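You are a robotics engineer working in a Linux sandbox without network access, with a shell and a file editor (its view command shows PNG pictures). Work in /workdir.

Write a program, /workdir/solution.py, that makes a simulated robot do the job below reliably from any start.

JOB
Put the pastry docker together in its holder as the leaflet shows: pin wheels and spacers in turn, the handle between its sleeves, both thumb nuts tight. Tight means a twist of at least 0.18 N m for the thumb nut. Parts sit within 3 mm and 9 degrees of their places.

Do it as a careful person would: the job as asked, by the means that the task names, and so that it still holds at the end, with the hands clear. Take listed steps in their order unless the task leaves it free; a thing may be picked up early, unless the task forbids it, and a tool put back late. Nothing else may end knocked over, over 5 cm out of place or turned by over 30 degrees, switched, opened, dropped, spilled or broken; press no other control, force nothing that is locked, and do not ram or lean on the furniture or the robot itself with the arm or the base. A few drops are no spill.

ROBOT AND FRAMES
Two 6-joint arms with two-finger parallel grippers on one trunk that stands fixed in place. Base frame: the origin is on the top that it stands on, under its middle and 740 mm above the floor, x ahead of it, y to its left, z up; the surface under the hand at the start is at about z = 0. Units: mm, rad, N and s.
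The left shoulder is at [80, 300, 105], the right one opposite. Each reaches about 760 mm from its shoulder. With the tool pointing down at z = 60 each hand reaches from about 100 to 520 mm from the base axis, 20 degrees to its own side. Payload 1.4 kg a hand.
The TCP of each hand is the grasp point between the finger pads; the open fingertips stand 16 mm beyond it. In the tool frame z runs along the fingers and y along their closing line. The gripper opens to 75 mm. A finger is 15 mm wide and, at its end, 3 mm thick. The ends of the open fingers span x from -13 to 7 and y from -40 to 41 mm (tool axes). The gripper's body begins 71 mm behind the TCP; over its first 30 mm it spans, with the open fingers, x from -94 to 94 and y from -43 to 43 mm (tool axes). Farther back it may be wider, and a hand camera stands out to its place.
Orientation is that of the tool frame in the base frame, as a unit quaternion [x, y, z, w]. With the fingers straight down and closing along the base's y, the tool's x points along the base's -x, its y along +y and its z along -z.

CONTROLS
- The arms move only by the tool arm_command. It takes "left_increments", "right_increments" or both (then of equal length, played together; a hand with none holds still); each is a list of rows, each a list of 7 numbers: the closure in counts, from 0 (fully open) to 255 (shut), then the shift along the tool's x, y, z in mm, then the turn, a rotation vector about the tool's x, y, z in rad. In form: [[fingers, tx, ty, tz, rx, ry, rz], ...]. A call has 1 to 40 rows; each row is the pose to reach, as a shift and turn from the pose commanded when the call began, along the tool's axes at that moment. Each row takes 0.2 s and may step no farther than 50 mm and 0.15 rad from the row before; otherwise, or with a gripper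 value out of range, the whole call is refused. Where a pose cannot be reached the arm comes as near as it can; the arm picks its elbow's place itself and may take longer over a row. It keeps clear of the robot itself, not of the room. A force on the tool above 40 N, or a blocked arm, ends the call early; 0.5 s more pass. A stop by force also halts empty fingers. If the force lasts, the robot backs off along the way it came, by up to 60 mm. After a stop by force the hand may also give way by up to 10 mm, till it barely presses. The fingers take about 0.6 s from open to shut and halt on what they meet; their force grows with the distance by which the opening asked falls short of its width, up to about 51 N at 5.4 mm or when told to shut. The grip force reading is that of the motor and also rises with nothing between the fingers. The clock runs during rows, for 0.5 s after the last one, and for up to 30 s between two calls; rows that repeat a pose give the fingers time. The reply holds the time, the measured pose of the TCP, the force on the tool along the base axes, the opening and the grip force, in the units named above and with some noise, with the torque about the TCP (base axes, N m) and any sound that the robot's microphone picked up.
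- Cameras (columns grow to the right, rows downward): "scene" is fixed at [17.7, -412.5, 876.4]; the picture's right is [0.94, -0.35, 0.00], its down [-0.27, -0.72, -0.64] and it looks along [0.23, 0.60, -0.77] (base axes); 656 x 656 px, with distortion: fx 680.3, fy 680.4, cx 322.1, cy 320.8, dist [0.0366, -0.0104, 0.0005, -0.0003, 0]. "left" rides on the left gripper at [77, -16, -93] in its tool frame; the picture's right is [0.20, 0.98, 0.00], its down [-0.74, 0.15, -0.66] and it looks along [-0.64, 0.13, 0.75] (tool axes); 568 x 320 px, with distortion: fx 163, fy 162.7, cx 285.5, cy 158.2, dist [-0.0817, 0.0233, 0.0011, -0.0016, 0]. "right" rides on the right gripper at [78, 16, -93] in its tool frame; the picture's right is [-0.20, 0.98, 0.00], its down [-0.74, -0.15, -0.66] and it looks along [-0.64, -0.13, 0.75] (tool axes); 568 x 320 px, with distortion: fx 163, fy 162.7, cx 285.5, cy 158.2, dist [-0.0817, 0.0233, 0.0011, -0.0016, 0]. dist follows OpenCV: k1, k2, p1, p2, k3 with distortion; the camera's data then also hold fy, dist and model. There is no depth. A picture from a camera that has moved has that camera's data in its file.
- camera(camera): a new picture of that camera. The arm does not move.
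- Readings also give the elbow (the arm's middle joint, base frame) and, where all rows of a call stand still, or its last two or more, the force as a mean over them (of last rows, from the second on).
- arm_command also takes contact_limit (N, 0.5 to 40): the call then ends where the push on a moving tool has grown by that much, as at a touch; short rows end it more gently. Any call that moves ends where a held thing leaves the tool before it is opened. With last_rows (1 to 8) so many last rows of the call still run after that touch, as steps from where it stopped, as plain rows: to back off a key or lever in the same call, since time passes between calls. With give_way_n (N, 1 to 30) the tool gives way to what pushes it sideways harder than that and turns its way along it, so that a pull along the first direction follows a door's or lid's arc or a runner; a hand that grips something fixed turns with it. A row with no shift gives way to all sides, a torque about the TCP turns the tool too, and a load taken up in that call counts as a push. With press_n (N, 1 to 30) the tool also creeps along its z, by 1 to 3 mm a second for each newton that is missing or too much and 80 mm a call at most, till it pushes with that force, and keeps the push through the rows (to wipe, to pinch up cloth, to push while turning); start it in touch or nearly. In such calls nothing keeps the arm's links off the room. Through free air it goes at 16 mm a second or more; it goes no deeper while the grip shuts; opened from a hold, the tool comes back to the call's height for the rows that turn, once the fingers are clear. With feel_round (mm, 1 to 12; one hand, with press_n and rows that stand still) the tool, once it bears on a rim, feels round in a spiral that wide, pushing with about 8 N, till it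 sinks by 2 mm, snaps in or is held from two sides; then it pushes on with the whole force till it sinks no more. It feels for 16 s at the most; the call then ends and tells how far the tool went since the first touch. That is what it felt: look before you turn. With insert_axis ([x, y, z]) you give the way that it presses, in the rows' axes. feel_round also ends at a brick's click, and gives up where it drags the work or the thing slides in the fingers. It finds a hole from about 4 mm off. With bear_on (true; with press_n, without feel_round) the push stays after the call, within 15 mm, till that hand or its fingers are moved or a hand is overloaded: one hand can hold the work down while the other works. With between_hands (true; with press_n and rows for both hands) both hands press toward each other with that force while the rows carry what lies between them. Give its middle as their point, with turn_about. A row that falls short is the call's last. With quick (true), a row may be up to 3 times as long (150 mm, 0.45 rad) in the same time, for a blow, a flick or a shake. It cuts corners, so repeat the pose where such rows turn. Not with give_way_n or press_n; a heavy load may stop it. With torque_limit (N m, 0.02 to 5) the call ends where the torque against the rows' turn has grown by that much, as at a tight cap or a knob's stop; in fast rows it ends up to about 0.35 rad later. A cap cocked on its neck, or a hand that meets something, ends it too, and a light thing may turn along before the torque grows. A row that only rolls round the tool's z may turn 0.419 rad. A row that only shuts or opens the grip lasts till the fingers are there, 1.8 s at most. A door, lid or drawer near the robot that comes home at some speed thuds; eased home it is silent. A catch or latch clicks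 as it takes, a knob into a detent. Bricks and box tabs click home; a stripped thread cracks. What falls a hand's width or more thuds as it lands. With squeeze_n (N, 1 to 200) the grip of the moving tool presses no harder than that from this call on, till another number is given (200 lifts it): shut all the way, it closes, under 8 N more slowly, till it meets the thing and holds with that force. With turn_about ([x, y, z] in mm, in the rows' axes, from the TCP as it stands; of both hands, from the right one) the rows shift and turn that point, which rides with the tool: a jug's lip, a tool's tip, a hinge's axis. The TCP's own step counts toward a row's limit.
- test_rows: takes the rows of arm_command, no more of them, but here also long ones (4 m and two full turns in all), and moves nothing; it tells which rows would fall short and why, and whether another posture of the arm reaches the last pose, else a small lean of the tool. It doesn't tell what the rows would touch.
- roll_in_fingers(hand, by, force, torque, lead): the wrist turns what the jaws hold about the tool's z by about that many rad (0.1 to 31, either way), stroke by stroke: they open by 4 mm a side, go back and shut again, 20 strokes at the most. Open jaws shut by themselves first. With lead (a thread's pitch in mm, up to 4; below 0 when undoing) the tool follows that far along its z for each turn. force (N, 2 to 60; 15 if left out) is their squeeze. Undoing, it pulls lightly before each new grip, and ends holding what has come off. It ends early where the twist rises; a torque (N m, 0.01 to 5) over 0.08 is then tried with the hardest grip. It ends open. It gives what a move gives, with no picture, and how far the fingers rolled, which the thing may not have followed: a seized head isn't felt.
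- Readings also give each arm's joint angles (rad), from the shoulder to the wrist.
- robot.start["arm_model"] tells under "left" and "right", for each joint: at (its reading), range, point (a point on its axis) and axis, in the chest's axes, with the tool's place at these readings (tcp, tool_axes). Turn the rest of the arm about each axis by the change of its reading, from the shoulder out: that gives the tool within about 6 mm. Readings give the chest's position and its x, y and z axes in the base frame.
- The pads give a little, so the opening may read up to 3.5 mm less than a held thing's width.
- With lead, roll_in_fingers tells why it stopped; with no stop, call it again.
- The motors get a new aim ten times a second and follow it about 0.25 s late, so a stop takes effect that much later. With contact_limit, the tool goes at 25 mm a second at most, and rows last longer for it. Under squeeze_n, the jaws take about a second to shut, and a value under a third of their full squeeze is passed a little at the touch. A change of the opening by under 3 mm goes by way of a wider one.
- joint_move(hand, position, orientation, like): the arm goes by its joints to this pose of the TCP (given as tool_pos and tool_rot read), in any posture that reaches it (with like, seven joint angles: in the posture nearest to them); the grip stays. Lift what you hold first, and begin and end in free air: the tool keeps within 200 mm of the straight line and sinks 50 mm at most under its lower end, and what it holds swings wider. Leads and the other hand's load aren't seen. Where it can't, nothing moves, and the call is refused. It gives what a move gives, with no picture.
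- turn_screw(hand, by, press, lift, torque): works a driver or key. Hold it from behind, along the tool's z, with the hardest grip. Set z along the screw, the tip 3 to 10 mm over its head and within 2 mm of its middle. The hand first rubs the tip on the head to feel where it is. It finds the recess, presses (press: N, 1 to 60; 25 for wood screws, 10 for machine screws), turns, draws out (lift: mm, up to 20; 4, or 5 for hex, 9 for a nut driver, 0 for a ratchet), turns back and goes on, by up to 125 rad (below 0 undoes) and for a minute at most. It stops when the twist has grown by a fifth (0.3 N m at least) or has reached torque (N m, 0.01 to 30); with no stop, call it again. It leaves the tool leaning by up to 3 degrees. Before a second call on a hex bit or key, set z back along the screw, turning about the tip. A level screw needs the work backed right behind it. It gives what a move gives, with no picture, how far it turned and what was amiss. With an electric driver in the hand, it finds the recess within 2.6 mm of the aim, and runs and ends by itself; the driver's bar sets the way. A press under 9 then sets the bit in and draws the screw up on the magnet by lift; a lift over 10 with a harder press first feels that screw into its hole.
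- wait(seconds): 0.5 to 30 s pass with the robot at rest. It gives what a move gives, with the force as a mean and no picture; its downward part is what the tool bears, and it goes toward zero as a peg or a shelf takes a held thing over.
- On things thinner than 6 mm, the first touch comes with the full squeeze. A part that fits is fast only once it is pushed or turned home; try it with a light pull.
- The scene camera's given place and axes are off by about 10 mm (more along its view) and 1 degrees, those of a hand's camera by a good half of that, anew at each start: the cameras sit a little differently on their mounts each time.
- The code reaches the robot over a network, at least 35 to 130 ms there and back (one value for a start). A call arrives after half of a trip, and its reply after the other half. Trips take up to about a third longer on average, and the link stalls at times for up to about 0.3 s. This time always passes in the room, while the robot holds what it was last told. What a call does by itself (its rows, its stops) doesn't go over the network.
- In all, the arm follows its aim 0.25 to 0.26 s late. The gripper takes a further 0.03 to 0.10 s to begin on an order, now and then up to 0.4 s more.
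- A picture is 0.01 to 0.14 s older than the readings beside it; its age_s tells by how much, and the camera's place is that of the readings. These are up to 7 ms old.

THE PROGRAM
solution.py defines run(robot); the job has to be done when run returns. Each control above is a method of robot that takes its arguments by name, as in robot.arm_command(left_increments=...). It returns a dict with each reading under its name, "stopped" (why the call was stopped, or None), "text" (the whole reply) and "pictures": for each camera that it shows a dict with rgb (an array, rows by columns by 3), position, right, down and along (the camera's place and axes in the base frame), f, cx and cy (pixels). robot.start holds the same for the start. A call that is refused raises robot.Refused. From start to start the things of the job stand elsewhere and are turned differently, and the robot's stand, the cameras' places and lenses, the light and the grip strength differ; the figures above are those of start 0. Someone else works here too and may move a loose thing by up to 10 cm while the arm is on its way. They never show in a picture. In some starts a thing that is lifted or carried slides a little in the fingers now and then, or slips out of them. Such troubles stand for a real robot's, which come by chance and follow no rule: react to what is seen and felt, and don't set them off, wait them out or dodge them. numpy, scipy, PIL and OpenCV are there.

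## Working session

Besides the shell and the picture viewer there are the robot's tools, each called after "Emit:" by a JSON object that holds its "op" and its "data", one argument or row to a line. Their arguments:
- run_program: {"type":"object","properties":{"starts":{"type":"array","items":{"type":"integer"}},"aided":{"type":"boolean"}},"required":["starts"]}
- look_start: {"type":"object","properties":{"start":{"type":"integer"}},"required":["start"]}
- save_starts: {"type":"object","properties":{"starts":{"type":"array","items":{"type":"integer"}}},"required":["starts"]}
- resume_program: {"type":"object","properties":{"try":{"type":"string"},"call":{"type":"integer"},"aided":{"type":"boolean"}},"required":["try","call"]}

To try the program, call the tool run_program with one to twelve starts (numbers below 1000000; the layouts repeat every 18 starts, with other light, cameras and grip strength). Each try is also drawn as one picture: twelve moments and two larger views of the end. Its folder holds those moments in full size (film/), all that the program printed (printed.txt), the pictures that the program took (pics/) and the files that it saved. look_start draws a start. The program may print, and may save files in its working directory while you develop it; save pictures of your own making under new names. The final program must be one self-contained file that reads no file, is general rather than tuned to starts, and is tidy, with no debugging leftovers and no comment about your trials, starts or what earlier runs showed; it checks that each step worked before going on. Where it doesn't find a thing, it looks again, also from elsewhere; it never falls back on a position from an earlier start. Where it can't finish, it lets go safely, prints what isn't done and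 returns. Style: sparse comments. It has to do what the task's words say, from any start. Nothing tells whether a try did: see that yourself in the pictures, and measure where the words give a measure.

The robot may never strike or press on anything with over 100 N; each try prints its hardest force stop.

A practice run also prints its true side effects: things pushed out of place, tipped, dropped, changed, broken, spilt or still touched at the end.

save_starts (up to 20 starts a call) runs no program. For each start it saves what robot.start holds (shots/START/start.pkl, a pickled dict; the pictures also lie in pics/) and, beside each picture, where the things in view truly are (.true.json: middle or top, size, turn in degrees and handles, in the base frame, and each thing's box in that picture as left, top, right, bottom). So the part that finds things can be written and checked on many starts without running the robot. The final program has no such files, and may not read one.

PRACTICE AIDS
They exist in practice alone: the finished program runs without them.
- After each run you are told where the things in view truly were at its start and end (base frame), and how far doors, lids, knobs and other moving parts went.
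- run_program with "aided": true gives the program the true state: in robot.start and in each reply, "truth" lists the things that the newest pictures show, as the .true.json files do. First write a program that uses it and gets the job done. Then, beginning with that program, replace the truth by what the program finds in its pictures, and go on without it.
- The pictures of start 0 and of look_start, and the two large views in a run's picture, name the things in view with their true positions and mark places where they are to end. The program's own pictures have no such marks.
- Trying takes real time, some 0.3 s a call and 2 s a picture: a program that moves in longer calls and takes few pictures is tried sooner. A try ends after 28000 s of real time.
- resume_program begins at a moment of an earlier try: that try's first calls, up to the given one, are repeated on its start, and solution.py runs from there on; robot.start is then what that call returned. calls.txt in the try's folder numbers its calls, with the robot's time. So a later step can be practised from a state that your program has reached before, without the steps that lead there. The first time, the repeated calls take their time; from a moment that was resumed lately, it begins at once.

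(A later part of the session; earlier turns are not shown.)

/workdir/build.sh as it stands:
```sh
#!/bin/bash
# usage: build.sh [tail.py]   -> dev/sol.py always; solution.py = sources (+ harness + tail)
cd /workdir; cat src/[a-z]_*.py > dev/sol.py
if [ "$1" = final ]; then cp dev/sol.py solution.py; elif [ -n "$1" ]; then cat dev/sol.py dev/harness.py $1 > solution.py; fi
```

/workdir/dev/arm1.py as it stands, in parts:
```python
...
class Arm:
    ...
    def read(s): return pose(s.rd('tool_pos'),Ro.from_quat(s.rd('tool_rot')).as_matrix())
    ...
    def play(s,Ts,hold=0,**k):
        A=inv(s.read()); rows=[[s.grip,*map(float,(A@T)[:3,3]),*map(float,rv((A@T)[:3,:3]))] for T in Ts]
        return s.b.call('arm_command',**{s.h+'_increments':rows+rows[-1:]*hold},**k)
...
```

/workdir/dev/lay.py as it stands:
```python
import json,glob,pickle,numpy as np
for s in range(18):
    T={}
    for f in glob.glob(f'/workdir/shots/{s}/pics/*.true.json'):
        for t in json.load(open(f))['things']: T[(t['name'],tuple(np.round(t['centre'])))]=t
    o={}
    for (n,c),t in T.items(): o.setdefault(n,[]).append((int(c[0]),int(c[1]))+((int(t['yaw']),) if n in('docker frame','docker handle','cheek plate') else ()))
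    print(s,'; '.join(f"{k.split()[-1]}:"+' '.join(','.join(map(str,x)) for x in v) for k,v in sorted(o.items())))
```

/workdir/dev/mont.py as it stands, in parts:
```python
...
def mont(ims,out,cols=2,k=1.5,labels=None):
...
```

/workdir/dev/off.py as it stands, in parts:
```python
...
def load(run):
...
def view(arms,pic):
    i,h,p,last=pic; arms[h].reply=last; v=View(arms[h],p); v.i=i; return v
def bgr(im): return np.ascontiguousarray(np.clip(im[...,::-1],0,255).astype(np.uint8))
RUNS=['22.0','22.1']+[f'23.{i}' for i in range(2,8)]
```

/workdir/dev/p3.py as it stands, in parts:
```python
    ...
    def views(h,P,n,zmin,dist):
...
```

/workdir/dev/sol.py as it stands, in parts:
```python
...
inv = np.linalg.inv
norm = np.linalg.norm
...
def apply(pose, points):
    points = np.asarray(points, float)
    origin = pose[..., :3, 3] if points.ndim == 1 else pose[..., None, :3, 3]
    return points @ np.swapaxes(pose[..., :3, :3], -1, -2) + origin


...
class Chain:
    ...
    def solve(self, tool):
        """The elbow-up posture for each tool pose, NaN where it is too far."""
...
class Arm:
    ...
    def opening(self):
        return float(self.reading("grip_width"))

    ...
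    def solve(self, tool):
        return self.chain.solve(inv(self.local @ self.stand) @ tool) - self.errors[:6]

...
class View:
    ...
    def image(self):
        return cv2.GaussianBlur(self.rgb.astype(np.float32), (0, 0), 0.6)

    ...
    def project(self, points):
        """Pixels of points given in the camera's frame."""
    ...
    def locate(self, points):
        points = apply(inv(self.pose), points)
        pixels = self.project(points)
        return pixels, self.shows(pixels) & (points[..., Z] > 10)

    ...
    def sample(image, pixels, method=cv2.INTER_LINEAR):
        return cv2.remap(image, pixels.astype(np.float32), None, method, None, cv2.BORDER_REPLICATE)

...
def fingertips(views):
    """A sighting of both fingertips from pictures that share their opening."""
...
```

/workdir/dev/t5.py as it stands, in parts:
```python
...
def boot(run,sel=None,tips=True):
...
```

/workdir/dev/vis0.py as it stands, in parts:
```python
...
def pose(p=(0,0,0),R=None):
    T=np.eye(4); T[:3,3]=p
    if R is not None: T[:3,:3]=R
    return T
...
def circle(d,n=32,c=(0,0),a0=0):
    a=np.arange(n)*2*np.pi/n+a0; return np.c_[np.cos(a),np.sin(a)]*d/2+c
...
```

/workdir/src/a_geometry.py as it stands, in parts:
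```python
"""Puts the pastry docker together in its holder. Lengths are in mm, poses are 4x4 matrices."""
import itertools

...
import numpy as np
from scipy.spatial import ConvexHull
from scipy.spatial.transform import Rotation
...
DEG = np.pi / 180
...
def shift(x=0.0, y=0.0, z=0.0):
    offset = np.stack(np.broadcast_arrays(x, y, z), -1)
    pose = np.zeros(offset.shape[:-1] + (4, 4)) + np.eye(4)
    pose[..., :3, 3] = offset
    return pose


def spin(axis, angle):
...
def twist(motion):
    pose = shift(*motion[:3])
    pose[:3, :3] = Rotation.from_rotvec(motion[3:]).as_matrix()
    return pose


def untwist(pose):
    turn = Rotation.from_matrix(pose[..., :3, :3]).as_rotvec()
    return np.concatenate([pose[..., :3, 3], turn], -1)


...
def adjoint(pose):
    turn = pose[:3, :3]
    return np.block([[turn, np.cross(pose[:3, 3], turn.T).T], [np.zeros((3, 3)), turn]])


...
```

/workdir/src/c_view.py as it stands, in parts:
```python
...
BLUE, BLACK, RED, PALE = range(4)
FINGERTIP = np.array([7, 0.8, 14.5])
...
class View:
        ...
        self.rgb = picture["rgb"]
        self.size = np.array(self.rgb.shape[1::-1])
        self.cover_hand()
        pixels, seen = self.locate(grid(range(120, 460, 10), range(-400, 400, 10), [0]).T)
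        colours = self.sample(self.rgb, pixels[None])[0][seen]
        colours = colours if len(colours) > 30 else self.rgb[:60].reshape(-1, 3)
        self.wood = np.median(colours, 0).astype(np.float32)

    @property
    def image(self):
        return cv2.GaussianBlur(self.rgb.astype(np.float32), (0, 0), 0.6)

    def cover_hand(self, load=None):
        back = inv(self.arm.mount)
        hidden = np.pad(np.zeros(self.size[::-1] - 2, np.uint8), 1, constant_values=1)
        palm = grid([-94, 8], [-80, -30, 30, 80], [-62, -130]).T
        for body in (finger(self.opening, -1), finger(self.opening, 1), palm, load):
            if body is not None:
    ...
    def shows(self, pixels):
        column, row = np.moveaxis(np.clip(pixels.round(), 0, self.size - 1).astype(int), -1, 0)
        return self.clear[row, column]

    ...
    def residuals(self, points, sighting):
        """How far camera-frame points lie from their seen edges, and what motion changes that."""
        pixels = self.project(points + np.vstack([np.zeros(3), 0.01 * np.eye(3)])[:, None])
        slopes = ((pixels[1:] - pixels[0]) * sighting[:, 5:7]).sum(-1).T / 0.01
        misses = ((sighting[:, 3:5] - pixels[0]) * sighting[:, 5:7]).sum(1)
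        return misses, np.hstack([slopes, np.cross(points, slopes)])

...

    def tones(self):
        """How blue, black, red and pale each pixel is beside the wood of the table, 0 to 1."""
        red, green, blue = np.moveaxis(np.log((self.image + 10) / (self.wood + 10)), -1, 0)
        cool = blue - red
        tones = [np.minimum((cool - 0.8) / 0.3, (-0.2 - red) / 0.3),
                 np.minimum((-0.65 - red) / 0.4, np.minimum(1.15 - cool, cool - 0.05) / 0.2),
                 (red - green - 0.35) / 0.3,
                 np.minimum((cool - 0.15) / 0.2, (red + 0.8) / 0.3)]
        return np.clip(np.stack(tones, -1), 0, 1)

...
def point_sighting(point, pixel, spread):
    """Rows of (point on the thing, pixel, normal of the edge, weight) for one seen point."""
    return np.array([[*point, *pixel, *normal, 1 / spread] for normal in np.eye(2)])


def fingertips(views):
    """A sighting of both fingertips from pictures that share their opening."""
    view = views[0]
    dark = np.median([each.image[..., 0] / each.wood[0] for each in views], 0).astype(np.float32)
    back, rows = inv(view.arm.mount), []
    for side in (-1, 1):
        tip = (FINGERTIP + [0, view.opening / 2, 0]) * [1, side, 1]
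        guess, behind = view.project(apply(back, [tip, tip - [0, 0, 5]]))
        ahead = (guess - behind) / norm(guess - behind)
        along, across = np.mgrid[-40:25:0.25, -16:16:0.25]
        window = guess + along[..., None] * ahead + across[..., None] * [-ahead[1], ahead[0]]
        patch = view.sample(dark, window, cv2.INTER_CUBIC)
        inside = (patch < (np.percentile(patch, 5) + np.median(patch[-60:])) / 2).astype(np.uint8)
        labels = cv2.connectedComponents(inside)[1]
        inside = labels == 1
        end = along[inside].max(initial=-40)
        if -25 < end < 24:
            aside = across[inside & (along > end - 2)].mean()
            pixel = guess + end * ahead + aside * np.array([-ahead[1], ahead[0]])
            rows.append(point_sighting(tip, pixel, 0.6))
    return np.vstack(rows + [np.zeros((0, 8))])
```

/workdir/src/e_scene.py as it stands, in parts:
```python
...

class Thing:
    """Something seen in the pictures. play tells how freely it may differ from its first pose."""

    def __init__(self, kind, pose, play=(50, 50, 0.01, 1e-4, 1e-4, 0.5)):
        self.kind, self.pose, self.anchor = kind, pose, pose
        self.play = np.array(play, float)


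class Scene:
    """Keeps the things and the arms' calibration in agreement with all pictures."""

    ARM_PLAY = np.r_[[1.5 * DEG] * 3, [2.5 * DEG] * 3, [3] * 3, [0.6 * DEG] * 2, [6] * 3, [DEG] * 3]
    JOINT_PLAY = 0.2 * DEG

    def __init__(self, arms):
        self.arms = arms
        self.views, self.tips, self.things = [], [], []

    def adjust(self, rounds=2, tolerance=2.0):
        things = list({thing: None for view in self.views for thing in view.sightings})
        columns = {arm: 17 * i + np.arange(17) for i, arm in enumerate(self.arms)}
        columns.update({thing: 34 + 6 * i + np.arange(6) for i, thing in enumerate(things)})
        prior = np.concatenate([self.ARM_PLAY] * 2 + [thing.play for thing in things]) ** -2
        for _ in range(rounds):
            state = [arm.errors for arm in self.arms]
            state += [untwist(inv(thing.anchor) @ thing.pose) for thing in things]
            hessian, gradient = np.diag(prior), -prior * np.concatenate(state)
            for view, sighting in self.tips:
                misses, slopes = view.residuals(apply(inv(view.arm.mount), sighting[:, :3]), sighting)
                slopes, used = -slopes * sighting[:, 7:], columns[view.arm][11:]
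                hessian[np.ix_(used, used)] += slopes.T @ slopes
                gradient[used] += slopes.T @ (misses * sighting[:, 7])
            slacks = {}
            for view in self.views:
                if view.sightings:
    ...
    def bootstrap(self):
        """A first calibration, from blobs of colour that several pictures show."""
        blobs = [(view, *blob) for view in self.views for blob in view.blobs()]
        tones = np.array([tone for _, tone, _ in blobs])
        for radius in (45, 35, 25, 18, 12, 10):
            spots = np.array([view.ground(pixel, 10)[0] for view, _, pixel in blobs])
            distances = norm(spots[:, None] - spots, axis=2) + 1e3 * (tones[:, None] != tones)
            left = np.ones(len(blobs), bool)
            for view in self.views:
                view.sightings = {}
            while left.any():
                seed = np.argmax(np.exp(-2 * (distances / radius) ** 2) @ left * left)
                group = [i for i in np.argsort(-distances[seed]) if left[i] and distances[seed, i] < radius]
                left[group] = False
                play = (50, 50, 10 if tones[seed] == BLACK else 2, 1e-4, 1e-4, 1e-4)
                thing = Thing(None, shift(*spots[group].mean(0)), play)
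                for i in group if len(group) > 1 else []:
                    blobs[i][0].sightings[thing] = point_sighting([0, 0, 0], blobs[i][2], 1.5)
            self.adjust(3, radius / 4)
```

```bash
cd /workdir/dev; grep -l "prism" *.py; grep -h "prism" ba.py ba2.py cal4.py | cut -c1-330 | head -30; python3 -c "
from off import *
r,arms,pics,truth=load('22.0'); c=arms['left'].chain; print(np.degrees(c.low),np.degrees(c.high)); print(c.links, c.flange[:3,3]); print(len(pics))
"; python3 lay.py | cut -c1-330
```

```text
ba.py
cal1.py
vis0.py
def ring(D,d,h,n=32): return FModel().prism(circle(D,n),0,h).line(circle(d,16),h)
    m=FModel().prism(circle(P['w_D'],32),0,14).line(circle(P['w_d'],16),14)
        m.prism(circle(P['w_p0'],8),P['w_D']/2,P['w_R'],T,top=circle(P['w_p1'],8),ends=(0,2),sides=2)
def plate(P): return FModel().prism(rect(86,30,P['p_r']),0,5).line(circle(P['p_d'],12,(P['p_s']/2,0)),5).line(circle(P['p_d'],12,(-P['p_s']/2,0)),5)
    m=FModel().prism(rect(P['h_L'],P['h_W'],P['h_r']),3,P['h_H'],ends=(0,1)).prism(rect(P['h_L'],P['h_W']),0,P['h_t'],ends=(2,1))
    m.prism(rect(P['h_tL'],P['h_tW']),0,P['h_t'],ends=(2,1))
    m=FModel().prism(rect(86,30,P['p_r']),0,5); s=P['f_s']/2
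    m.prism(circle(P['f_d'],24,(-s,0)),5,P['f_l']).prism(rect(P['f_a'],P['f_a'],0,(s,0)),5,P['f_l'])
        m.prism(circle(P['f_sd'],16,(x,0)),P['f_l'],P['f_top'],ends=(0,1))
        m.prism(circle(d,20,(x,0)),-P['f_fl'],0,ends=(2,1))
        m.prism(circle(d*P['f_k'],20,(x,0)),-P['f_bot'],-P['f_fl'],top=circle(d,20,(x,0)),ends=(2,2))
    m=FModel().prism(rect(P['g_a'],P['g_b']),0,P['g_h']).line(rect(P['g_d'],P['g_d']),P['g_h']); T=pose([0,0,P['g_z']])@ALONGX
    for i in range(5): m.prism(circle(ds[i],24),xs[i],xs[i+1],T,top=circle(ds[i+1],24),ends=(0,2 if i==4 else 0),sides=2)
[-173.  -88.  -88. -178.  -88. -118.] [148. 118.  85.  -2.  88. 118.]
[[ 60.1 300.   64.1]
 [ 20.    0.   40.9]
 [ -0.    0.  264. ]
 [245.    0.   60.1]
 [ -0.    0.  -74.1]
 [  0.    0.    0. ]] [ -44.    -0.  -166.3]
44
0 plate:366,251,-86; frame:436,-133,-166; handle:163,-10,14; sleeve:383,162 357,104; wheel:204,301 190,418 195,501 373,453 299,344; ring:158,79 430,74 202,221 374,379; nut:440,170 295,47
1 plate:324,399,-77; frame:328,-9,-161; handle:119,45,-59; sleeve:259,163 436,216; wheel:170,414 116,559 219,640 209,558 346,555; ring:149,240 391,267 248,437 369,475; nut:289,298 378,208
2 plate:416,225,-116; frame:354,-154,-178; handle:125,6,89; sleeve:342,205 446,146; wheel:156,242 250,318 262,439 344,495 390,354; ring:313,567 121,590 166,467 454,350; nut:261,35 340,60
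3 plate:420,105,-76; frame:439,-248,165; handle:266,-112,-99; board:437,-255; sleeve:386,-5 490,-1; wheel:196,187 264,292 290,427 369,341 369,266; ring:448,2 337,158 396,448; nut:374,-52 445,-55
4 plate:445,88,-73; frame:449,-230,180; handle:163,-154,-17; sleeve:380,19 414,-98; wheel:211,111 160,254 189,421 247,304 405,279; ring:463,191 378,79 330,463 470,374; nut:292,-46 306,-164
5 plate:399,375,-70; coil:376,-345; frame:413,75,-175; handle:182,191,-74; sleeve:407,290 434,192; wheel:241,498 239,595 285,726 442,609 451,471; ring:82,690 383,506 151,575 248,801; nut:258,280
6 plate:403,150,-96; frame:442,-253,172; handle:290,-240,-159; board:441,-260; sleeve:430,9 371,12; wheel:266,187 139,180 266,363 436,336 362,242; ring:363,355 155,437 332,171; nut:380,-54 365,-127
7 plate:379,154,-75; frame:398,-231,179; handle:168,-160,-126; sleeve:404,67 465,-55; wheel:192,205 248,292 294,439 417,342 290,203; ring:127,113 462,49 505,362 613,338; nut:426,4 338,-61
8 plate:346,-36,-90; frame:421,-321,165; handle:144,-143,-164; sleeve:409,-47 422,-159; wheel:147,41 250,107 156,285 246,201 386,190; ring:194,-68 356,77 484,338 105,180; nut:261,-129 310,-236
9 plate:428,33,-76; frame:387,-327,176; handle:175,-352,-91; sleeve:355,-53 482,-121; wheel:175,9 249,106 243,256 350,250 364,139; ring:355,31 351,348 467,228 138,126; nut:342,-159 243,-214
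10 plate:417,-83,-125; frame:458,-445,168; handle:209,-391,-151; sleeve:296,-241 428,-267; wheel:250,6 192,84 300,229 474,82 386,50; ring:500,-210 197,-122 419,225 462,0; nut:306,-295 429,-218
11 plate:468,205,-87; frame:427,-134,165; handle:161,-88,137; sleeve:385,100 385,151; wheel:233,311 211,401 204,507 452,447 353,399; ring:148,118 206,202 394,539 369,293; nut:338,84 273,47
12 plate:372,32,-110; frame:437,-329,-180; handle:281,-251,95; sleeve:379,-50 460,-166; wheel:263,105 263,195 183,323 378,257 361,157; ring:152,52 212,-23 122,122 452,134; nut:450,-94 328,-75
13 plate:367,44,-106; frame:445,-336,173; handle:282,-271,-102; sleeve:438,4 487,-93; wheel:174,58 161,222 261,168 441,227 350,156; ring:389,-58 433,-186 212,-77 451,300; nut:275,-163 379,-216
14 plate:371,51,-91; frame:377,-295,-180; handle:273,-131,-51; sleeve:440,-10 435,-163; wheel:184,182 266,250 157,343 296,344 412,229; ring:590,279 215,78 378,450 542,330; nut:381,-106 449,-77
15 plate:446,211,-122; tin:341,-300 341,-395; frame:419,-164,180; handle:266,-43,-75; sleeve:443,91 436,14; wheel:205,229 266,336 419,454 350,314; ring:348,251 338,154 434,330; nut:352,82 255,68
16 plate:352,69,-61; frame:371,-255,151; handle:234,-116,-67; sleeve:444,-16 472,27; wheel:180,102 251,206 212,397 365,378 371,243; ring:452,334 292,361 430,157 78,73; nut:335,-20 325,-106
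17 plate:417,270,-60; frame:449,-53,177; handle:168,128,-137; sleeve:330,240 350,63; wheel:186,286 156,432 221,533 350,549 248,422; ring:421,479 95,560 546,519 340,443; nut:293,143 412,154
```

```bash
cd /workdir/dev; sed -n 1,60p ba.py | cut -c1-260 | grep -v "^ *$" | head -48; python3 -c "
import pickle
for f in ['ba1.pkl','cal12.pkl']:
    d=pickle.load(open(f,'rb'))
    print(type(d), (list(d)[:12] if isinstance(d,dict) else len(d)))
" 2>&1 | tail -5
```

```text
import pickle,sys,json,glob
from vis0 import *
from kin0 import *
from mont import mont
import vis0
np.set_printoptions(precision=2,suppress=True,linewidth=200)
things=json.load(open('../shots/12/pics/000_scene.true.json'))['things']
class FModel(Model):
    rec=None; pos=0; mode=None
    def _edge(s,a,b,n1,n2,sharp,tag,n=None):
        if FModel.mode=='rec':
            n=max(1,int(round(np.linalg.norm(b-a)/s.step))); FModel.rec.append(n)
        elif FModel.mode=='play': n=FModel.rec[FModel.pos]; FModel.pos+=1
        return Model._edge(s,a,b,n1,n2,sharp,tag,n)
def ring(D,d,h,n=32): return FModel().prism(circle(D,n),0,h).line(circle(d,16),h)
ALONGX=pose(R=rot([0,np.pi/2,0]))
def wheel(P):
    m=FModel().prism(circle(P['w_D'],32),0,14).line(circle(P['w_d'],16),14)
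    for k in range(16):
        T=yawed([0,0,7+P['w_z']*(1 if k%2 else -1)],k*np.pi/8)@ALONGX
        m.prism(circle(P['w_p0'],8),P['w_D']/2,P['w_R'],T,top=circle(P['w_p1'],8),ends=(0,2),sides=2)
    return m
def plate(P): return FModel().prism(rect(86,30,P['p_r']),0,5).line(circle(P['p_d'],12,(P['p_s']/2,0)),5).line(circle(P['p_d'],12,(-P['p_s']/2,0)),5)
def holder(P):
    m=FModel().prism(rect(P['h_L'],P['h_W'],P['h_r']),3,P['h_H'],ends=(0,1)).prism(rect(P['h_L'],P['h_W']),0,P['h_t'],ends=(2,1))
    m.line(circle(P['h_d1'],20,(-P['h_s']/2+P['h_o'],P['h_oy'])),P['h_H']).line(circle(P['h_d2'],20,(P['h_s']/2+P['h_o'],P['h_oy'])),P['h_H'])
    m.prism(rect(P['h_tL'],P['h_tW']),0,P['h_t'],ends=(2,1))
    return m
def frame(P):
    m=FModel().prism(rect(86,30,P['p_r']),0,5); s=P['f_s']/2
    m.prism(circle(P['f_d'],24,(-s,0)),5,P['f_l']).prism(rect(P['f_a'],P['f_a'],0,(s,0)),5,P['f_l'])
    for x,d in((-s,P['f_d1']),(s,P['f_d2'])):
        m.prism(circle(P['f_sd'],16,(x,0)),P['f_l'],P['f_top'],ends=(0,1))
        m.prism(circle(d,20,(x,0)),-P['f_fl'],0,ends=(2,1))
        m.prism(circle(d*P['f_k'],20,(x,0)),-P['f_bot'],-P['f_fl'],top=circle(d,20,(x,0)),ends=(2,2))
    return m
def handle(P):
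    m=FModel().prism(rect(P['g_a'],P['g_b']),0,P['g_h']).line(rect(P['g_d'],P['g_d']),P['g_h']); T=pose([0,0,P['g_z']])@ALONGX
    xs=[P['g_a']/2,P['g_x1'],P['g_x2'],P['g_x3'],P['g_x4'],P['g_x5']]; ds=[P['g_d0'],P['g_d1'],P['g_d2'],P['g_d3'],P['g_d4'],P['g_d5']]
    for i in range(5): m.prism(circle(ds[i],24),xs[i],xs[i+1],T,top=circle(ds[i+1],24),ends=(0,2 if i==4 else 0),sides=2)
    return m
P=dict(s_D=22,s_d=11,l_D=23,l_d=17,n_D=26,n_d=7,w_D=32,w_d=11,w_z=3,w_p0=4,w_p1=2.5,w_R=27,p_r=8,p_d=7,p_s=55,h_L=116,h_W=54,h_r=6,h_H=24,h_t=3,h_d1=16,h_d2=13,h_s=55,h_o=0,h_oy=0,h_tL=160,h_tW=22,
 f_s=55,f_d=10,f_a=11,f_l=128,f_sd=6,f_top=144,f_d1=14,f_d2=11.5,f_fl=10,f_k=.55,f_bot=14,
 g_a=24,g_b=24,g_h=22,g_d=12,g_z=12,g_x1=25,g_x2=45,g_x3=90,g_x4=122,g_x5=130,g_d0=15,g_d1=16,g_d2=22,g_d3=25,g_d4=23,g_d5=17)
BUILD={'spacer ring':('s',lambda P:ring(P['s_D'],P['s_d'],12)),'long sleeve':('l',lambda P:ring(P['l_D'],P['l_d'],48)),'thumb nut':('n',lambda P:ring(P['n_D'],P['n_d'],14,12)),
 'pin wheel':('w',wheel),'cheek plate':('p',plate),'holder':('h',holder),'docker frame':('fp',frame),'docker handle':('g',handle)}
OBJ=[]
for t in things:
<class 'tuple'> 3
<class 'dict'> ['left', 'right']
```

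```bash
cd /workdir/dev; cat > t6.py <<'E'
from t5 import *
import pickle
for run in RUNS:
    S=boot(run)
    for a in S.arms: a.robot=None
    pickle.dump(S,open(f'/tmp/boot{run}.pkl','wb'))
E
time python3 t6.py; cat > t7.py <<'E'
from off import *
def ortho(S,x,y,z,r=100,res=.5):
    xs,ys=np.meshgrid(np.arange(x+r,x-r,-res),np.arange(y+r,y-r,-res),indexing='ij'); P=np.stack([xs,ys,0*xs+z],-1); acc=0; W=1e-9
    for v in S.views:
        uv,ok=v.locate(P); d=norm(P-v.pose[:3,3],axis=-1); w=(ok*(v.pose[2,3]/d)**2*(300/d)**2)[...,None]**2; acc=acc+w*v.sample(v.image/v.wood*[200,150,90],uv); W=W+w
    return bgr(acc/W)
if __name__=='__main__':
  ims=[]
  for run in ['22.0','23.4']:
    S=pickle.load(open(f'/tmp/boot{run}.pkl','rb')); T={t['name']:t['centre'] for t in S.truth}
    H={'22.0':(290,168),'23.4':(272,72)}[run]
    ims+=[ortho(S,*H,22),ortho(S,*T['cheek plate'][:2],18,50,.25),ortho(S,*T['docker frame'][:2],20)]
    v=min([v for v in S.extra],key=lambda v:norm(v.pose[:2,3]-T['docker frame'][:2])); u=v.locate(np.array(T['docker frame'],float))[0].astype(int)
    ims.append(cv2.resize(bgr(np.pad(v.rgb,((100,100),(100,100),(0,0)))[u[1]:u[1]+200,u[0]:u[0]+200]),None,fx=2,fy=2,interpolation=cv2.INTER_CUBIC))
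  mont(ims,'../v/a.png',4,1)
E
python3 t7.py
```

```text
real	1m4.059s
user	0m55.471s
sys	0m5.904s
```

View /workdir/v/a.png

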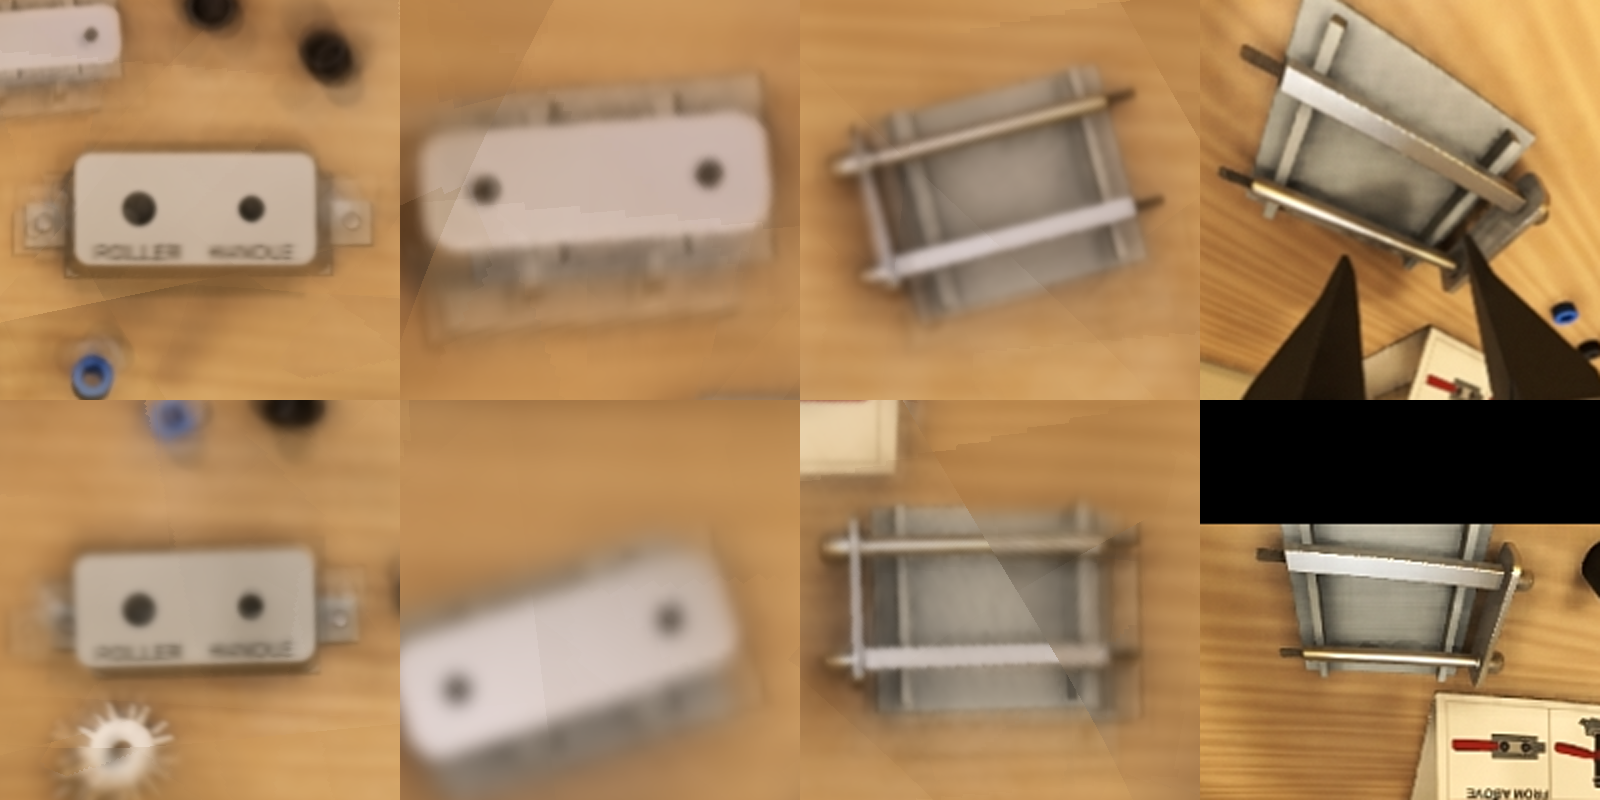

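```bash
cd /workdir/dev; python3 -c "
import pickle
d=pickle.load(open('ba1.pkl','rb'))
for x in d:
    if isinstance(x,dict) and 's_D' in x: print({k:round(float(v),1) for k,v in x.items()})
"
```

```text
{'s_D': 21.5, 's_d': 11.5, 'l_D': 22.4, 'l_d': 15.9, 'n_D': 25.4, 'n_d': 7.2, 'w_D': 34.0, 'w_d': 11.0, 'w_z': 3.6, 'w_p0': 4.2, 'w_p1': 2.7, 'w_R': 26.2, 'p_r': 8.6, 'p_d': 6.6, 'p_s': 56.1, 'h_L': 119.9, 'h_W': 56.1, 'h_r': 8.3, 'h_H': 21.7, 'h_t': 0.5, 'h_d1': 16.9, 'h_d2': 12.8, 'h_s': 56.0, 'h_o': -0.1, 'h_oy': 0.0, 'h_tL': 159.8, 'h_tW': 20.1, 'f_s': 54.3, 'f_d': 8.6, 'f_a': 9.6, 'f_l': 127.2, 'f_sd': 5.4, 'f_top': 142.5, 'f_d1': 13.5, 'f_d2': 10.9, 'f_fl': 10.7, 'f_k': 0.7, 'f_bot': 14.9, 'g_a': 22.4, 'g_b': 22.5, 'g_h': 24.2, 'g_d': 11.3, 'g_z': 12.4, 'g_x1': 26.0, 'g_x2': 40.5, 'g_x3': 88.7, 'g_x4': 122.4, 'g_x5': 130.3, 'g_d0': 15.5, 'g_d1': 15.6, 'g_d2': 22.9, 'g_d3': 24.8, 'g_d4': 24.6, 'g_d5': 17.6}
```

```bash
cd /workdir/dev; cat > t8.py <<'E'
from off import *
ims=[]
for run in ['22.0','23.3','23.4','23.5']:
    r,arms,pics,truth=load(run)
    for h,a in arms.items():
        V=[view(arms,p) for p in pics if p[1]==h]
        for w in(75,30):
            W=[v for v in V if abs(v.opening-w)<4]; s=fingertips(W)
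            dark=np.median([e.image[...,0]/e.wood[0] for e in W],0); im=cv2.cvtColor((dark*200).clip(0,255).astype(np.uint8),cv2.COLOR_GRAY2BGR)
            im=cv2.resize(im,None,fx=2,fy=2)
            for row in s[::2]:
                cv2.circle(im,tuple((row[3:5]*2+.5).astype(int)),2,(0,0,255),-1); cv2.circle(im,tuple((W[0].project(apply(inv(a.mount),row[:3]))*2+.5).astype(int)),2,(0,255,0),-1)
            ims.append(im[250:450,400:740])
mont(ims,'../v/a.png',4,1)
E
python3 t8.py
```

```text
(no output)
```

View /workdir/v/a.png

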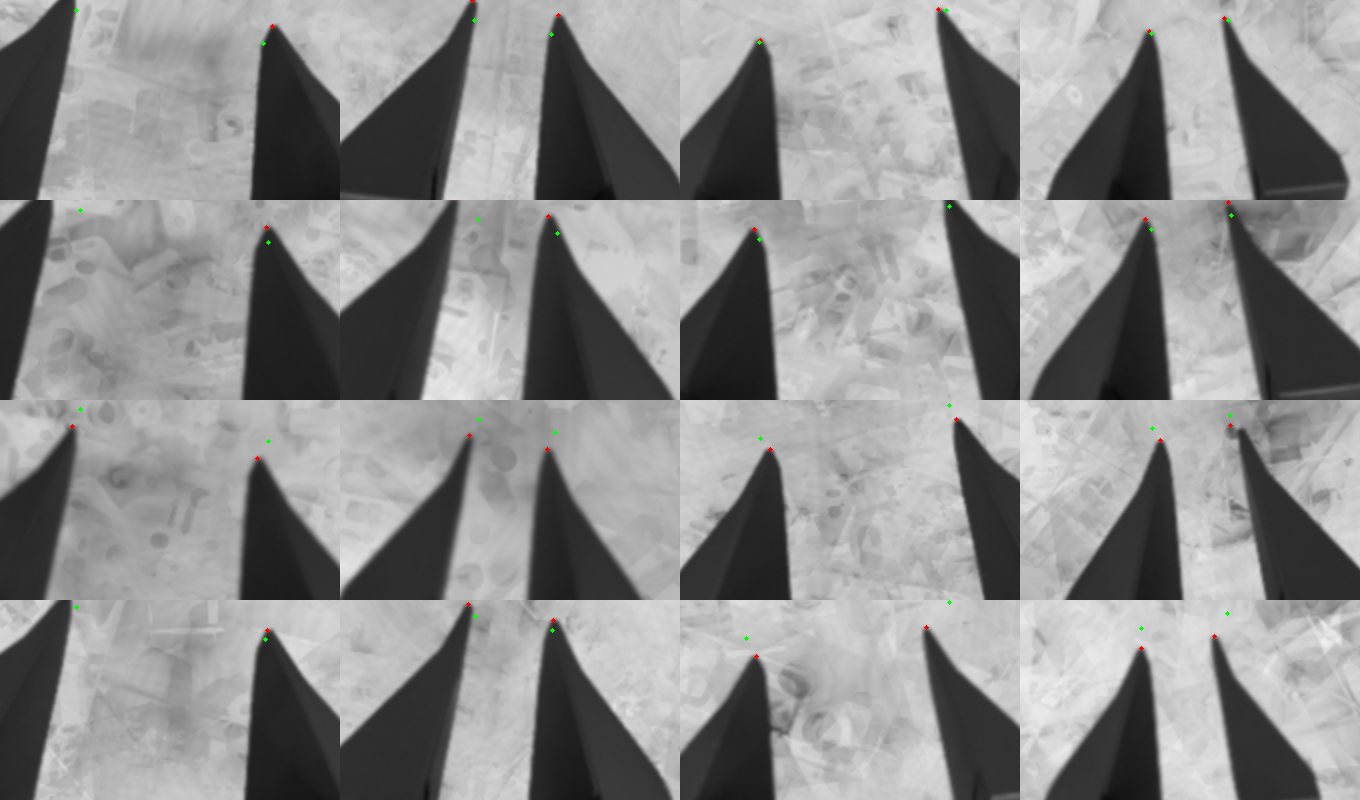

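```bash
cd /workdir; python3 - <<'E'
import re
s=open('src/c_view.py').read()
a=s.index('def fingertips(views)')
s=s[:a]+'''def fingertips(views):
    """A sighting of both fingertips from pictures that share their opening."""
    view = views[0]
    light = np.percentile([each.image[..., 0] / each.wood[0] for each in views], 75, axis=0)
    back, rows = inv(view.arm.mount), []
    for side in (-1, 1):
        tip = (FINGERTIP + [0, view.opening / 2, 0]) * [1, side, 1]
        guess, behind = view.project(apply(back, [tip, tip - [0, 0, 5]]))
        ahead = (guess - behind) / norm(guess - behind)
        aside = np.array([-ahead[1], ahead[0]])
        along, across = np.mgrid[-45:36:0.25, -24:24:0.25]
        window = guess + along[..., None] * ahead + across[..., None] * aside
        patch = view.sample(light.astype(np.float32), window, cv2.INTER_CUBIC)
        level = (np.percentile(patch, 3) + np.median(patch[-60:])) / 2
        labels = cv2.connectedComponents((patch < level).astype(np.uint8))[1]
        inside = labels == np.bincount(labels[:, 56:-56].ravel(), minlength=2)[1:].argmax() + 1
        end = along[inside].max(initial=-45)
        if -35 < end < 35:
            pixel = guess + end * ahead + across[inside & (along > end - 2)].mean() * aside
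            rows.append(point_sighting(tip, pixel, 0.5))
    return np.vstack(rows + [np.zeros((0, 8))])
'''
s=s.replace('''    def tones(self):''','''    @functools.cached_property
    def field(self):
        """Edge strength, 0 to 1, as a complex number with twice the angle of the edge's normal."""
        image = np.log(self.image + 20)
        slope = (cv2.Sobel(image, -1, 1, 0) + 1j * cv2.Sobel(image, -1, 0, 1)) / 8
        field = (slope * slope).sum(2).astype(np.complex64)
        field /= np.abs(field) + 0.008
        return cv2.GaussianBlur(field.real, (0, 0), 0.7) + 1j * cv2.GaussianBlur(field.imag, (0, 0), 0.7)

    def outline(self, thing, others=()):
        """Points of the thing's edges that this picture would show, their pixels and normals."""
        place = inv(self.pose) @ thing.pose
        edges = thing.shape.visible(inv(place)[:3, 3])
        for other in others:
            back = inv(other.pose)
            points = apply(back @ thing.pose, edges[:, :3])
            edges = edges[~other.shape.hides(points, apply(back, self.pose[:3, 3]))]
        points = apply(place, edges[:, :3])
        pixels = self.project(points)
        tangents = self.project(apply(place, edges[:, :3] + 0.05 * edges[:, 3:6])) - pixels
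        normals = tangents[:, ::-1] * [1, -1] / (norm(tangents, axis=1, keepdims=True) + 1e-9)
        shown = np.flatnonzero((self.shows(pixels) | thing.held) & (points[:, Z] > 15))
        travelled = np.cumsum(np.minimum(norm(tangents[shown], axis=1) * edges[shown, 13] * 20, 3))
        pitch = max(1.5, travelled.max(initial=0) / 160)
        shown = shown[np.diff(travelled // pitch, prepend=0) > 0]
        return np.hstack([edges[shown, :3], pixels[shown], normals[shown]])

    def agreement(self, outline, poses):
        """How well the outline, moved to each pose, lies on edges of the picture."""
        points = apply((inv(self.pose) @ poses).astype(np.float32), outline[:, :3])
        column, row = np.moveaxis(np.clip(self.project(points) + 0.5, 0, self.size - 1).astype(int), -1, 0)
        return (self.field[row, column] * (outline[:, 5] - 1j * outline[:, 6]) ** 2).real.sum(1)

    def sighting(self, outline, radius):
        """The outline moved onto the picture's edges within this radius, with a weight for each."""
        offsets = np.arange(-2 * radius - 2, 2 * radius + 2.1, 0.5)
        across = outline[:, None, 3:5] + offsets[:, None] * outline[:, None, 5:7]
        profile = self.sample(self.image, across, cv2.INTER_CUBIC)
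        slope = norm(profile[:, 2:] - profile[:, :-2], axis=2)
        before, here, after = slope[:, :-2], slope[:, 1:-1], slope[:, 2:]
        peak = (here >= before) & (here > after) & (here > 7)
        places = offsets[2:-2] + peak * (before - after) / np.minimum(before - 2 * here + after, -1e-6) / 4
        scores = peak * np.minimum(here, 60) ** 0.7 * np.exp(-(places / radius) ** 2)
        best = np.arange(len(outline)), scores.argmax(1)
        weights = np.sqrt(peak[best] * np.minimum(here[best] / 25, 1))
        pixels = outline[:, 3:5] + places[best][:, None] * outline[:, 5:7]
        return np.column_stack([outline[:, :3], pixels, outline[:, 5:7], weights])

    def tones(self):''')
s=s.replace('''    @property
    def image(self):''','''    @functools.cached_property
    def image(self):''')
open('src/c_view.py','w').write(s)
s=open('src/a_geometry.py').read()
s=s.replace('import itertools','import functools\nimport itertools').replace('from scipy.spatial import ConvexHull','from scipy.linalg import block_diag\nfrom scipy.spatial import ConvexHull')
s=s.replace('''    pose = shift(*motion[:3])
    pose[:3, :3] =  Rotation''','XX').replace('''    pose = shift(*motion[:3])
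    pose[:3, :3] = Rotation.from_rotvec(motion[3:]).as_matrix()''','''    motion = np.asarray(motion, float)
    pose = shift(*motion.T[:3])
    pose[..., :3, :3] = Rotation.from_rotvec(motion[..., 3:]).as_matrix()''')
open('src/a_geometry.py','w').write(s)
E
cat > src/d_shapes.py <<'E'


# The parts

def circle(diameter, corners=24, x=0.0):
    angles = (np.arange(corners) + 0.5) * 2 * np.pi / corners
    return np.column_stack([np.cos(angles), np.sin(angles)]) * diameter / 2 + [x, 0]


def rectangle(length, width, radius=0.0, x=0.0):
    corners = circle(2 * radius, 20 if radius else 4)
    return corners + np.sign(circle(1, len(corners))) * [length / 2 - radius, width / 2 - radius] + [x, 0]


class Shape:
    """Convex solids, and edge points: place, tangent, two face normals, sharpness, length."""

    def __init__(self):
        self.edges = np.zeros((0, 14))
        self.solids = []

    def add_edges(self, starts, ends, one, other, sharp):
        lengths = norm(ends - starts, axis=1, keepdims=True)
        counts = np.maximum((lengths / 1.5).round(), 1)
        rows = np.hstack(np.broadcast_arrays(starts, (ends - starts) / lengths, one, other))
        rows = np.column_stack([rows, np.broadcast_to(sharp, len(rows)), lengths / counts])
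        rows = np.repeat(rows, counts[:, 0].astype(int), 0)
        steps = np.concatenate([np.arange(count) + 0.5 for count in counts[:, 0]])
        rows[:, :3] += rows[:, 3:6] * rows[:, 13:] * steps[:, None]
        self.edges = np.vstack([self.edges, rows])

    def prism(self, base, low, high, place=np.eye(4), top=None, rims=(True, True)):
        """rims: for the lower and upper rim, whether it is sharp, or None if it is no edge."""
        lower = apply(place, np.insert(base, 2, low, 1))
        upper = apply(place, np.insert(base if top is None else top, 2, high, 1))
        normals = np.cross(np.roll(lower, -1, 0) - lower, upper - lower)
        normals /= norm(normals, axis=1, keepdims=True)
        for rim, facing, sharp in zip((lower, upper), (-1, 1), rims):
            if sharp is not None:
                self.add_edges(rim, np.roll(rim, -1, 0), normals, facing * place[:3, Z], sharp)
        self.add_edges(lower, upper, normals, np.roll(normals, 1, 0), len(base) == 4)
        return self.solid(np.vstack([lower, upper]))

    def solid(self, corners):
        self.solids.append(np.unique(ConvexHull(corners).equations.round(5), axis=0))
        return self

    def hole(self, rim, *faces):
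        for height, facing in zip(faces, (1, -1)):
            corners = np.insert(rim, 2, height, 1)
            self.add_edges(corners, np.roll(corners, -1, 0), [0, 0, facing], [0, 0, facing], True)
        return self

    def hides(self, points, eye):
        planes = np.vstack(self.solids)
        firsts = np.cumsum([0] + [len(solid) for solid in self.solids[:-1]])
        rate = (eye - points) @ planes[:, :3].T + 1e-9
        crossing = -(points @ planes[:, :3].T + planes[:, 3] + 0.25) / rate
        enters = np.maximum.reduceat(np.where(rate < 0, crossing, 0), firsts, 1)
        leaves = np.minimum.reduceat(np.where(rate > 0, crossing, 1), firsts, 1)
        return (np.maximum(enters, 0) < np.minimum(leaves, 1)).any(1)

    def visible(self, eye):
        rays = eye - self.edges[:, :3]
        rays /= norm(rays, axis=1, keepdims=True)
        one, other = (rays * self.edges[:, 6:9]).sum(1), (rays * self.edges[:, 9:12]).sum(1)
        edges = self.edges[(one * other < 0) | (self.edges[:, 12] * np.minimum(one, other) > 0.1)]
        return edges[~self.hides(edges[:, :3], eye)]

    @functools.cached_property
    def corners(self):
        return self.edges[ConvexHull(self.edges[:, :3]).vertices, :3]


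AXLE, BAR = -28, 28
HOLDER_TOP, SHOULDER, STUD_TOP = 22, 127, 143
ALONG_X = spin(Y, np.pi / 2)


def ring_shape(diameter, bore, height, corners=24):
    return Shape().prism(circle(diameter, corners), 0, height).hole(circle(bore, 16), height, 0)


def wheel_shape():
    shape = ring_shape(34, 11.2, 14, 32)
    for pin in range(16):
        place = shift(z=7 + 3.5 * (-1) ** pin) @ spin(Z, pin * np.pi / 8) @ ALONG_X
        shape.prism(circle(4.4, 6), 17, 26.3, place, circle(2.9, 6), (None, False))
    return shape


def plate_shape():
    shape = Shape().prism(rectangle(86, 30, 8.5), 0, 5)
    return shape.hole(circle(6.6, 12, AXLE), 5, 0).hole(circle(6.6, 12, BAR), 5, 0)


def handle_shape():
    shape = Shape().prism(rectangle(22.5, 22.5), 0, 24).hole(rectangle(11.3, 11.3), 24, 0)
    profile = [(11.2, 15.5), (26, 15.6), (40, 22.9), (89, 24.8), (122, 24.6), (130, 17.6)]
    for (start, thin), (end, thick) in zip(profile, profile[1:]):
        shape.prism(circle(thin), start, end, shift(z=12.2) @ ALONG_X, circle(thick),
                    (None, False if end == 130 else None))
    return shape


def frame_shape():
    shape = Shape().prism(rectangle(86, 30, 8.5), 0, 5)
    shape.prism(circle(8.8, 20, AXLE), 5, SHOULDER).prism(rectangle(9.8, 9.8, 0, BAR), 5, SHOULDER)
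    for x, foot in ((AXLE, 13.5), (BAR, 11)):
        shape.prism(circle(5.6, 12, x), SHOULDER, STUD_TOP, rims=(None, True))
        shape.prism(circle(0.7 * foot, 16, x), -15, -11, top=circle(foot, 16, x), rims=(False, None))
        shape.prism(circle(foot, 16, x), -11, 0, rims=(None, True))
    return shape


def holder_shape():
    shape = Shape().prism(rectangle(120, 56, 8.3), 1, HOLDER_TOP, rims=(None, True))
    shape.hole(circle(17, 20, AXLE), HOLDER_TOP).hole(circle(13, 20, BAR), HOLDER_TOP)
    return shape.prism(rectangle(160, 20), 0, 2, rims=(False, False))


def board_shape():
    shape = Shape().prism(rectangle(120, 110), 0, 4, rims=(False, False))
    return shape.prism(rectangle(6, 100, 0, -46), 4, 19).prism(rectangle(6, 100, 0, 46), 4, 19)


SHAPES = {"wheel": wheel_shape(), "spacer": ring_shape(21.8, 11.5, 12),
          "sleeve": ring_shape(22.5, 16, 48), "nut": ring_shape(25.6, 7, 14, 12),
          "handle": handle_shape(), "plate": plate_shape(), "frame": frame_shape(),
          "holder": holder_shape(), "board": board_shape()}
E
python3 - <<'E'
s=open('/workdir/src/e_scene.py').read()
a=s.index('class Thing:'); b=s.index('class Scene:')
s=s[:a]+'''SAMPLES = np.random.default_rng(0).normal(size=(1200, 7)) * (np.arange(1200) > 0)[:, None]


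def flat_play(pose, spread, turn, rise=0.05, tip=1e-3):
    """The play of a thing that lies on the table, in its own axes."""
    axes = block_diag(pose[:3, :3].T, pose[:3, :3].T)
    return axes * [spread, spread, rise, tip, tip, turn]


class Thing:
    """Something in the pictures. The columns of play are the ways it may differ from anchor."""

    def __init__(self, kind, pose, play):
        self.kind, self.shape = kind, SHAPES.get(kind)
        self.pose = self.anchor = pose
        self.play = play
        self.held = False

    @property
    def firmness(self):
        return inv(self.play @ self.play.T)

    @property
    def corners(self):
        return apply(self.pose, self.shape.corners)

    @property
    def middle(self):
        return (self.corners.min(0) + self.corners.max(0)) / 2

    def search(self, views, others=(), count=400):
        """Moves the thing within its play to where its outline agrees best with the pictures."""
        best = np.zeros(self.play.shape[1])
        for scale, samples in ((1, count), (0.3, count // 3)):
            steps = best + scale * SAMPLES[:samples, :len(best)]
            poses = self.anchor @ twist(steps @ self.play.T)
            outlines = [view.outline(self, others) for view in views]
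            scores = sum(view.agreement(outline, poses) for view, outline in zip(views, outlines))
            scores = scores / (sum(map(len, outlines)) + 1) - 0.005 * (steps ** 2).sum(1)
            best, self.pose = steps[scores.argmax()], poses[scores.argmax()]
        return scores.max()

    def fit(self, views, others=(), radii=(2.5, 1.5, 1, 1)):
        """Fits the pose to the edges; gives the share of the outline that is then seen."""
        for radius in radii:
            hessian = self.firmness
            gradient = -hessian @ untwist(inv(self.anchor) @ self.pose)
            seen = [[0]]
            for view in views:
                outline = view.outline(self, others)
                if len(outline):
                    sighting, place = view.sighting(outline, radius), inv(view.pose) @ self.pose
                    misses, slopes = view.residuals(apply(place, sighting[:, :3]), sighting)
                    weights = sighting[:, 7] / (1 + (misses / radius) ** 2)
                    slopes = slopes @ adjoint(place) * weights[:, None]
                    hessian = hessian + slopes.T @ slopes
                    gradient = gradient + slopes.T @ (misses * weights)
                    seen.append(sighting[:, 7] ** 2 * (np.abs(misses) < 0.7))
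            self.pose = self.pose @ twist(np.linalg.solve(hessian, gradient))
        return np.concatenate(seen).mean()


'''+s[b:]
s=s.replace('''        prior = np.concatenate([self.ARM_PLAY] * 2 + [thing.play for thing in things]) ** -2
''','''        prior = block_diag(*[np.diag(self.ARM_PLAY ** -2)] * 2, *[thing.firmness for thing in things])
''').replace("np.diag(prior), -prior * np.concatenate(state)","prior.copy(), -prior @ np.concatenate(state)")
s=s.replace('''                play = (50, 50, 10 if tones[seed] == BLACK else 2, 1e-4, 1e-4, 1e-4)
''','''                play = flat_play(np.eye(4), 50, 1e-3, 10 if tones[seed] == BLACK else 2)
''').replace("[6] * 3, [DEG] * 3]","[6, 6, 9], [DEG] * 3]")
open('/workdir/src/e_scene.py','w').write(s)
E
./build.sh; cd dev; cat > t6.py <<'E'
from t5 import *
import pickle
for run in RUNS:
    S=boot(run)
    for a in S.arms: 
        print(run,a.side,a.errors[11:14],np.degrees(a.errors[14:]),np.concatenate([v.residuals(apply(inv(a.mount),s[:,:3]),s)[0] for v,s in S.tips if v.arm is a])); a.robot=None
    for v in S.views+S.extra: v.__dict__.pop('image',0)
    pickle.dump(S,open(f'/tmp/boot{run}.pkl','wb'))
E
time python3 t6.py
```

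```text
22.0 left [-1.8  6.1  9.5] [0.1 0.4 0.2] [ 0.3  0.2 -0.2  0.1 -0.6 -0.3  0.6  0.1]
22.0 right [ 0.4  0.8 -6.5] [-0.3  0.3  0.1] [ 0.4  0.  -0.1  0.1 -0.5 -0.1  0.3 -0.1]
22.1 left [ 3.8 -4.2 -1.7] [-0.3  0.2 -0.5] [ 0.3  0.3 -0.2  0.1 -0.5 -0.3  0.4  0.1]
22.1 right [-1.1  6.4  5.2] [-0.6 -0.2  0.5] [ 0.3  0.1 -0.1  0.  -0.5  0.2  0.2 -0.2]
23.2 left [ 5.3 -2.1  3.4] [-0.6 -0.5 -0.4] [ 0.4  0.1 -0.4  0.2 -0.9 -0.4  0.7  0.2]
23.2 right [-0.9  3.3  6.7] [-0.4 -0.2 -0.5] [ 0.2 -0.  -0.2  0.2 -0.6  0.   0.5 -0.2]
23.3 left [ 5.2  3.5 18.3] [-0.4  0.4 -0.4] [ 0.2  0.1 -0.3  0.1 -0.6 -0.1  0.6  0.1]
23.3 right [2.  1.7 2. ] [-1.  -0.3  0.4] [ 0.3 -0.  -0.2  0.4 -0.5  0.4  0.4 -0.7]
23.4 left [ 3.3 -5.2 -2.7] [ 0.6  0.1 -0.2] [ 0.2  0.2 -0.4  0.3 -0.7 -0.5  0.7  0.2]
23.4 right [-3.1 -7.5 -2.1] [-1.2 -0.2 -0.1] [ 0.2  0.1 -0.4  0.4 -0.7 -0.1  0.8 -0.3]
23.5 left [1.  0.3 7.6] [-1.4  0.1 -0.5] [ 0.3  0.2 -0.3  0.  -0.6 -0.2  0.6  0.1]
23.5 right [  3.7  -6.7 -22.8] [-0.1 -0.1  0.1] [ 0.3  0.2 -0.3  0.  -0.4 -0.2  0.3 -0. ]
23.6 left [ 2.1  1.4 -4.9] [-0.9  0.1 -0.1] [ 0.3  0.  -0.4  0.  -0.6 -0.1  0.4  0.3]
23.6 right [-1.9 -8.3  0.1] [-1.  -0.2  0.9] [ 0.2  0.4 -0.2  0.2 -0.3  0.1  0.3 -0.5]
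23.7 left [ 4.3 -3.3 11.6] [-0.7  0.2 -0.2] [ 0.1  0.2 -0.3  0.2 -0.4 -0.2  0.4  0.1]
23.7 right [-4.8 -4.3  2.5] [-0.4 -0.2  0.5] [ 0.2  0.2 -0.2  0.3 -0.4 -0.   0.5 -0.5]
real	1m3.722s
user	0m54.036s
sys	0m4.280s
```

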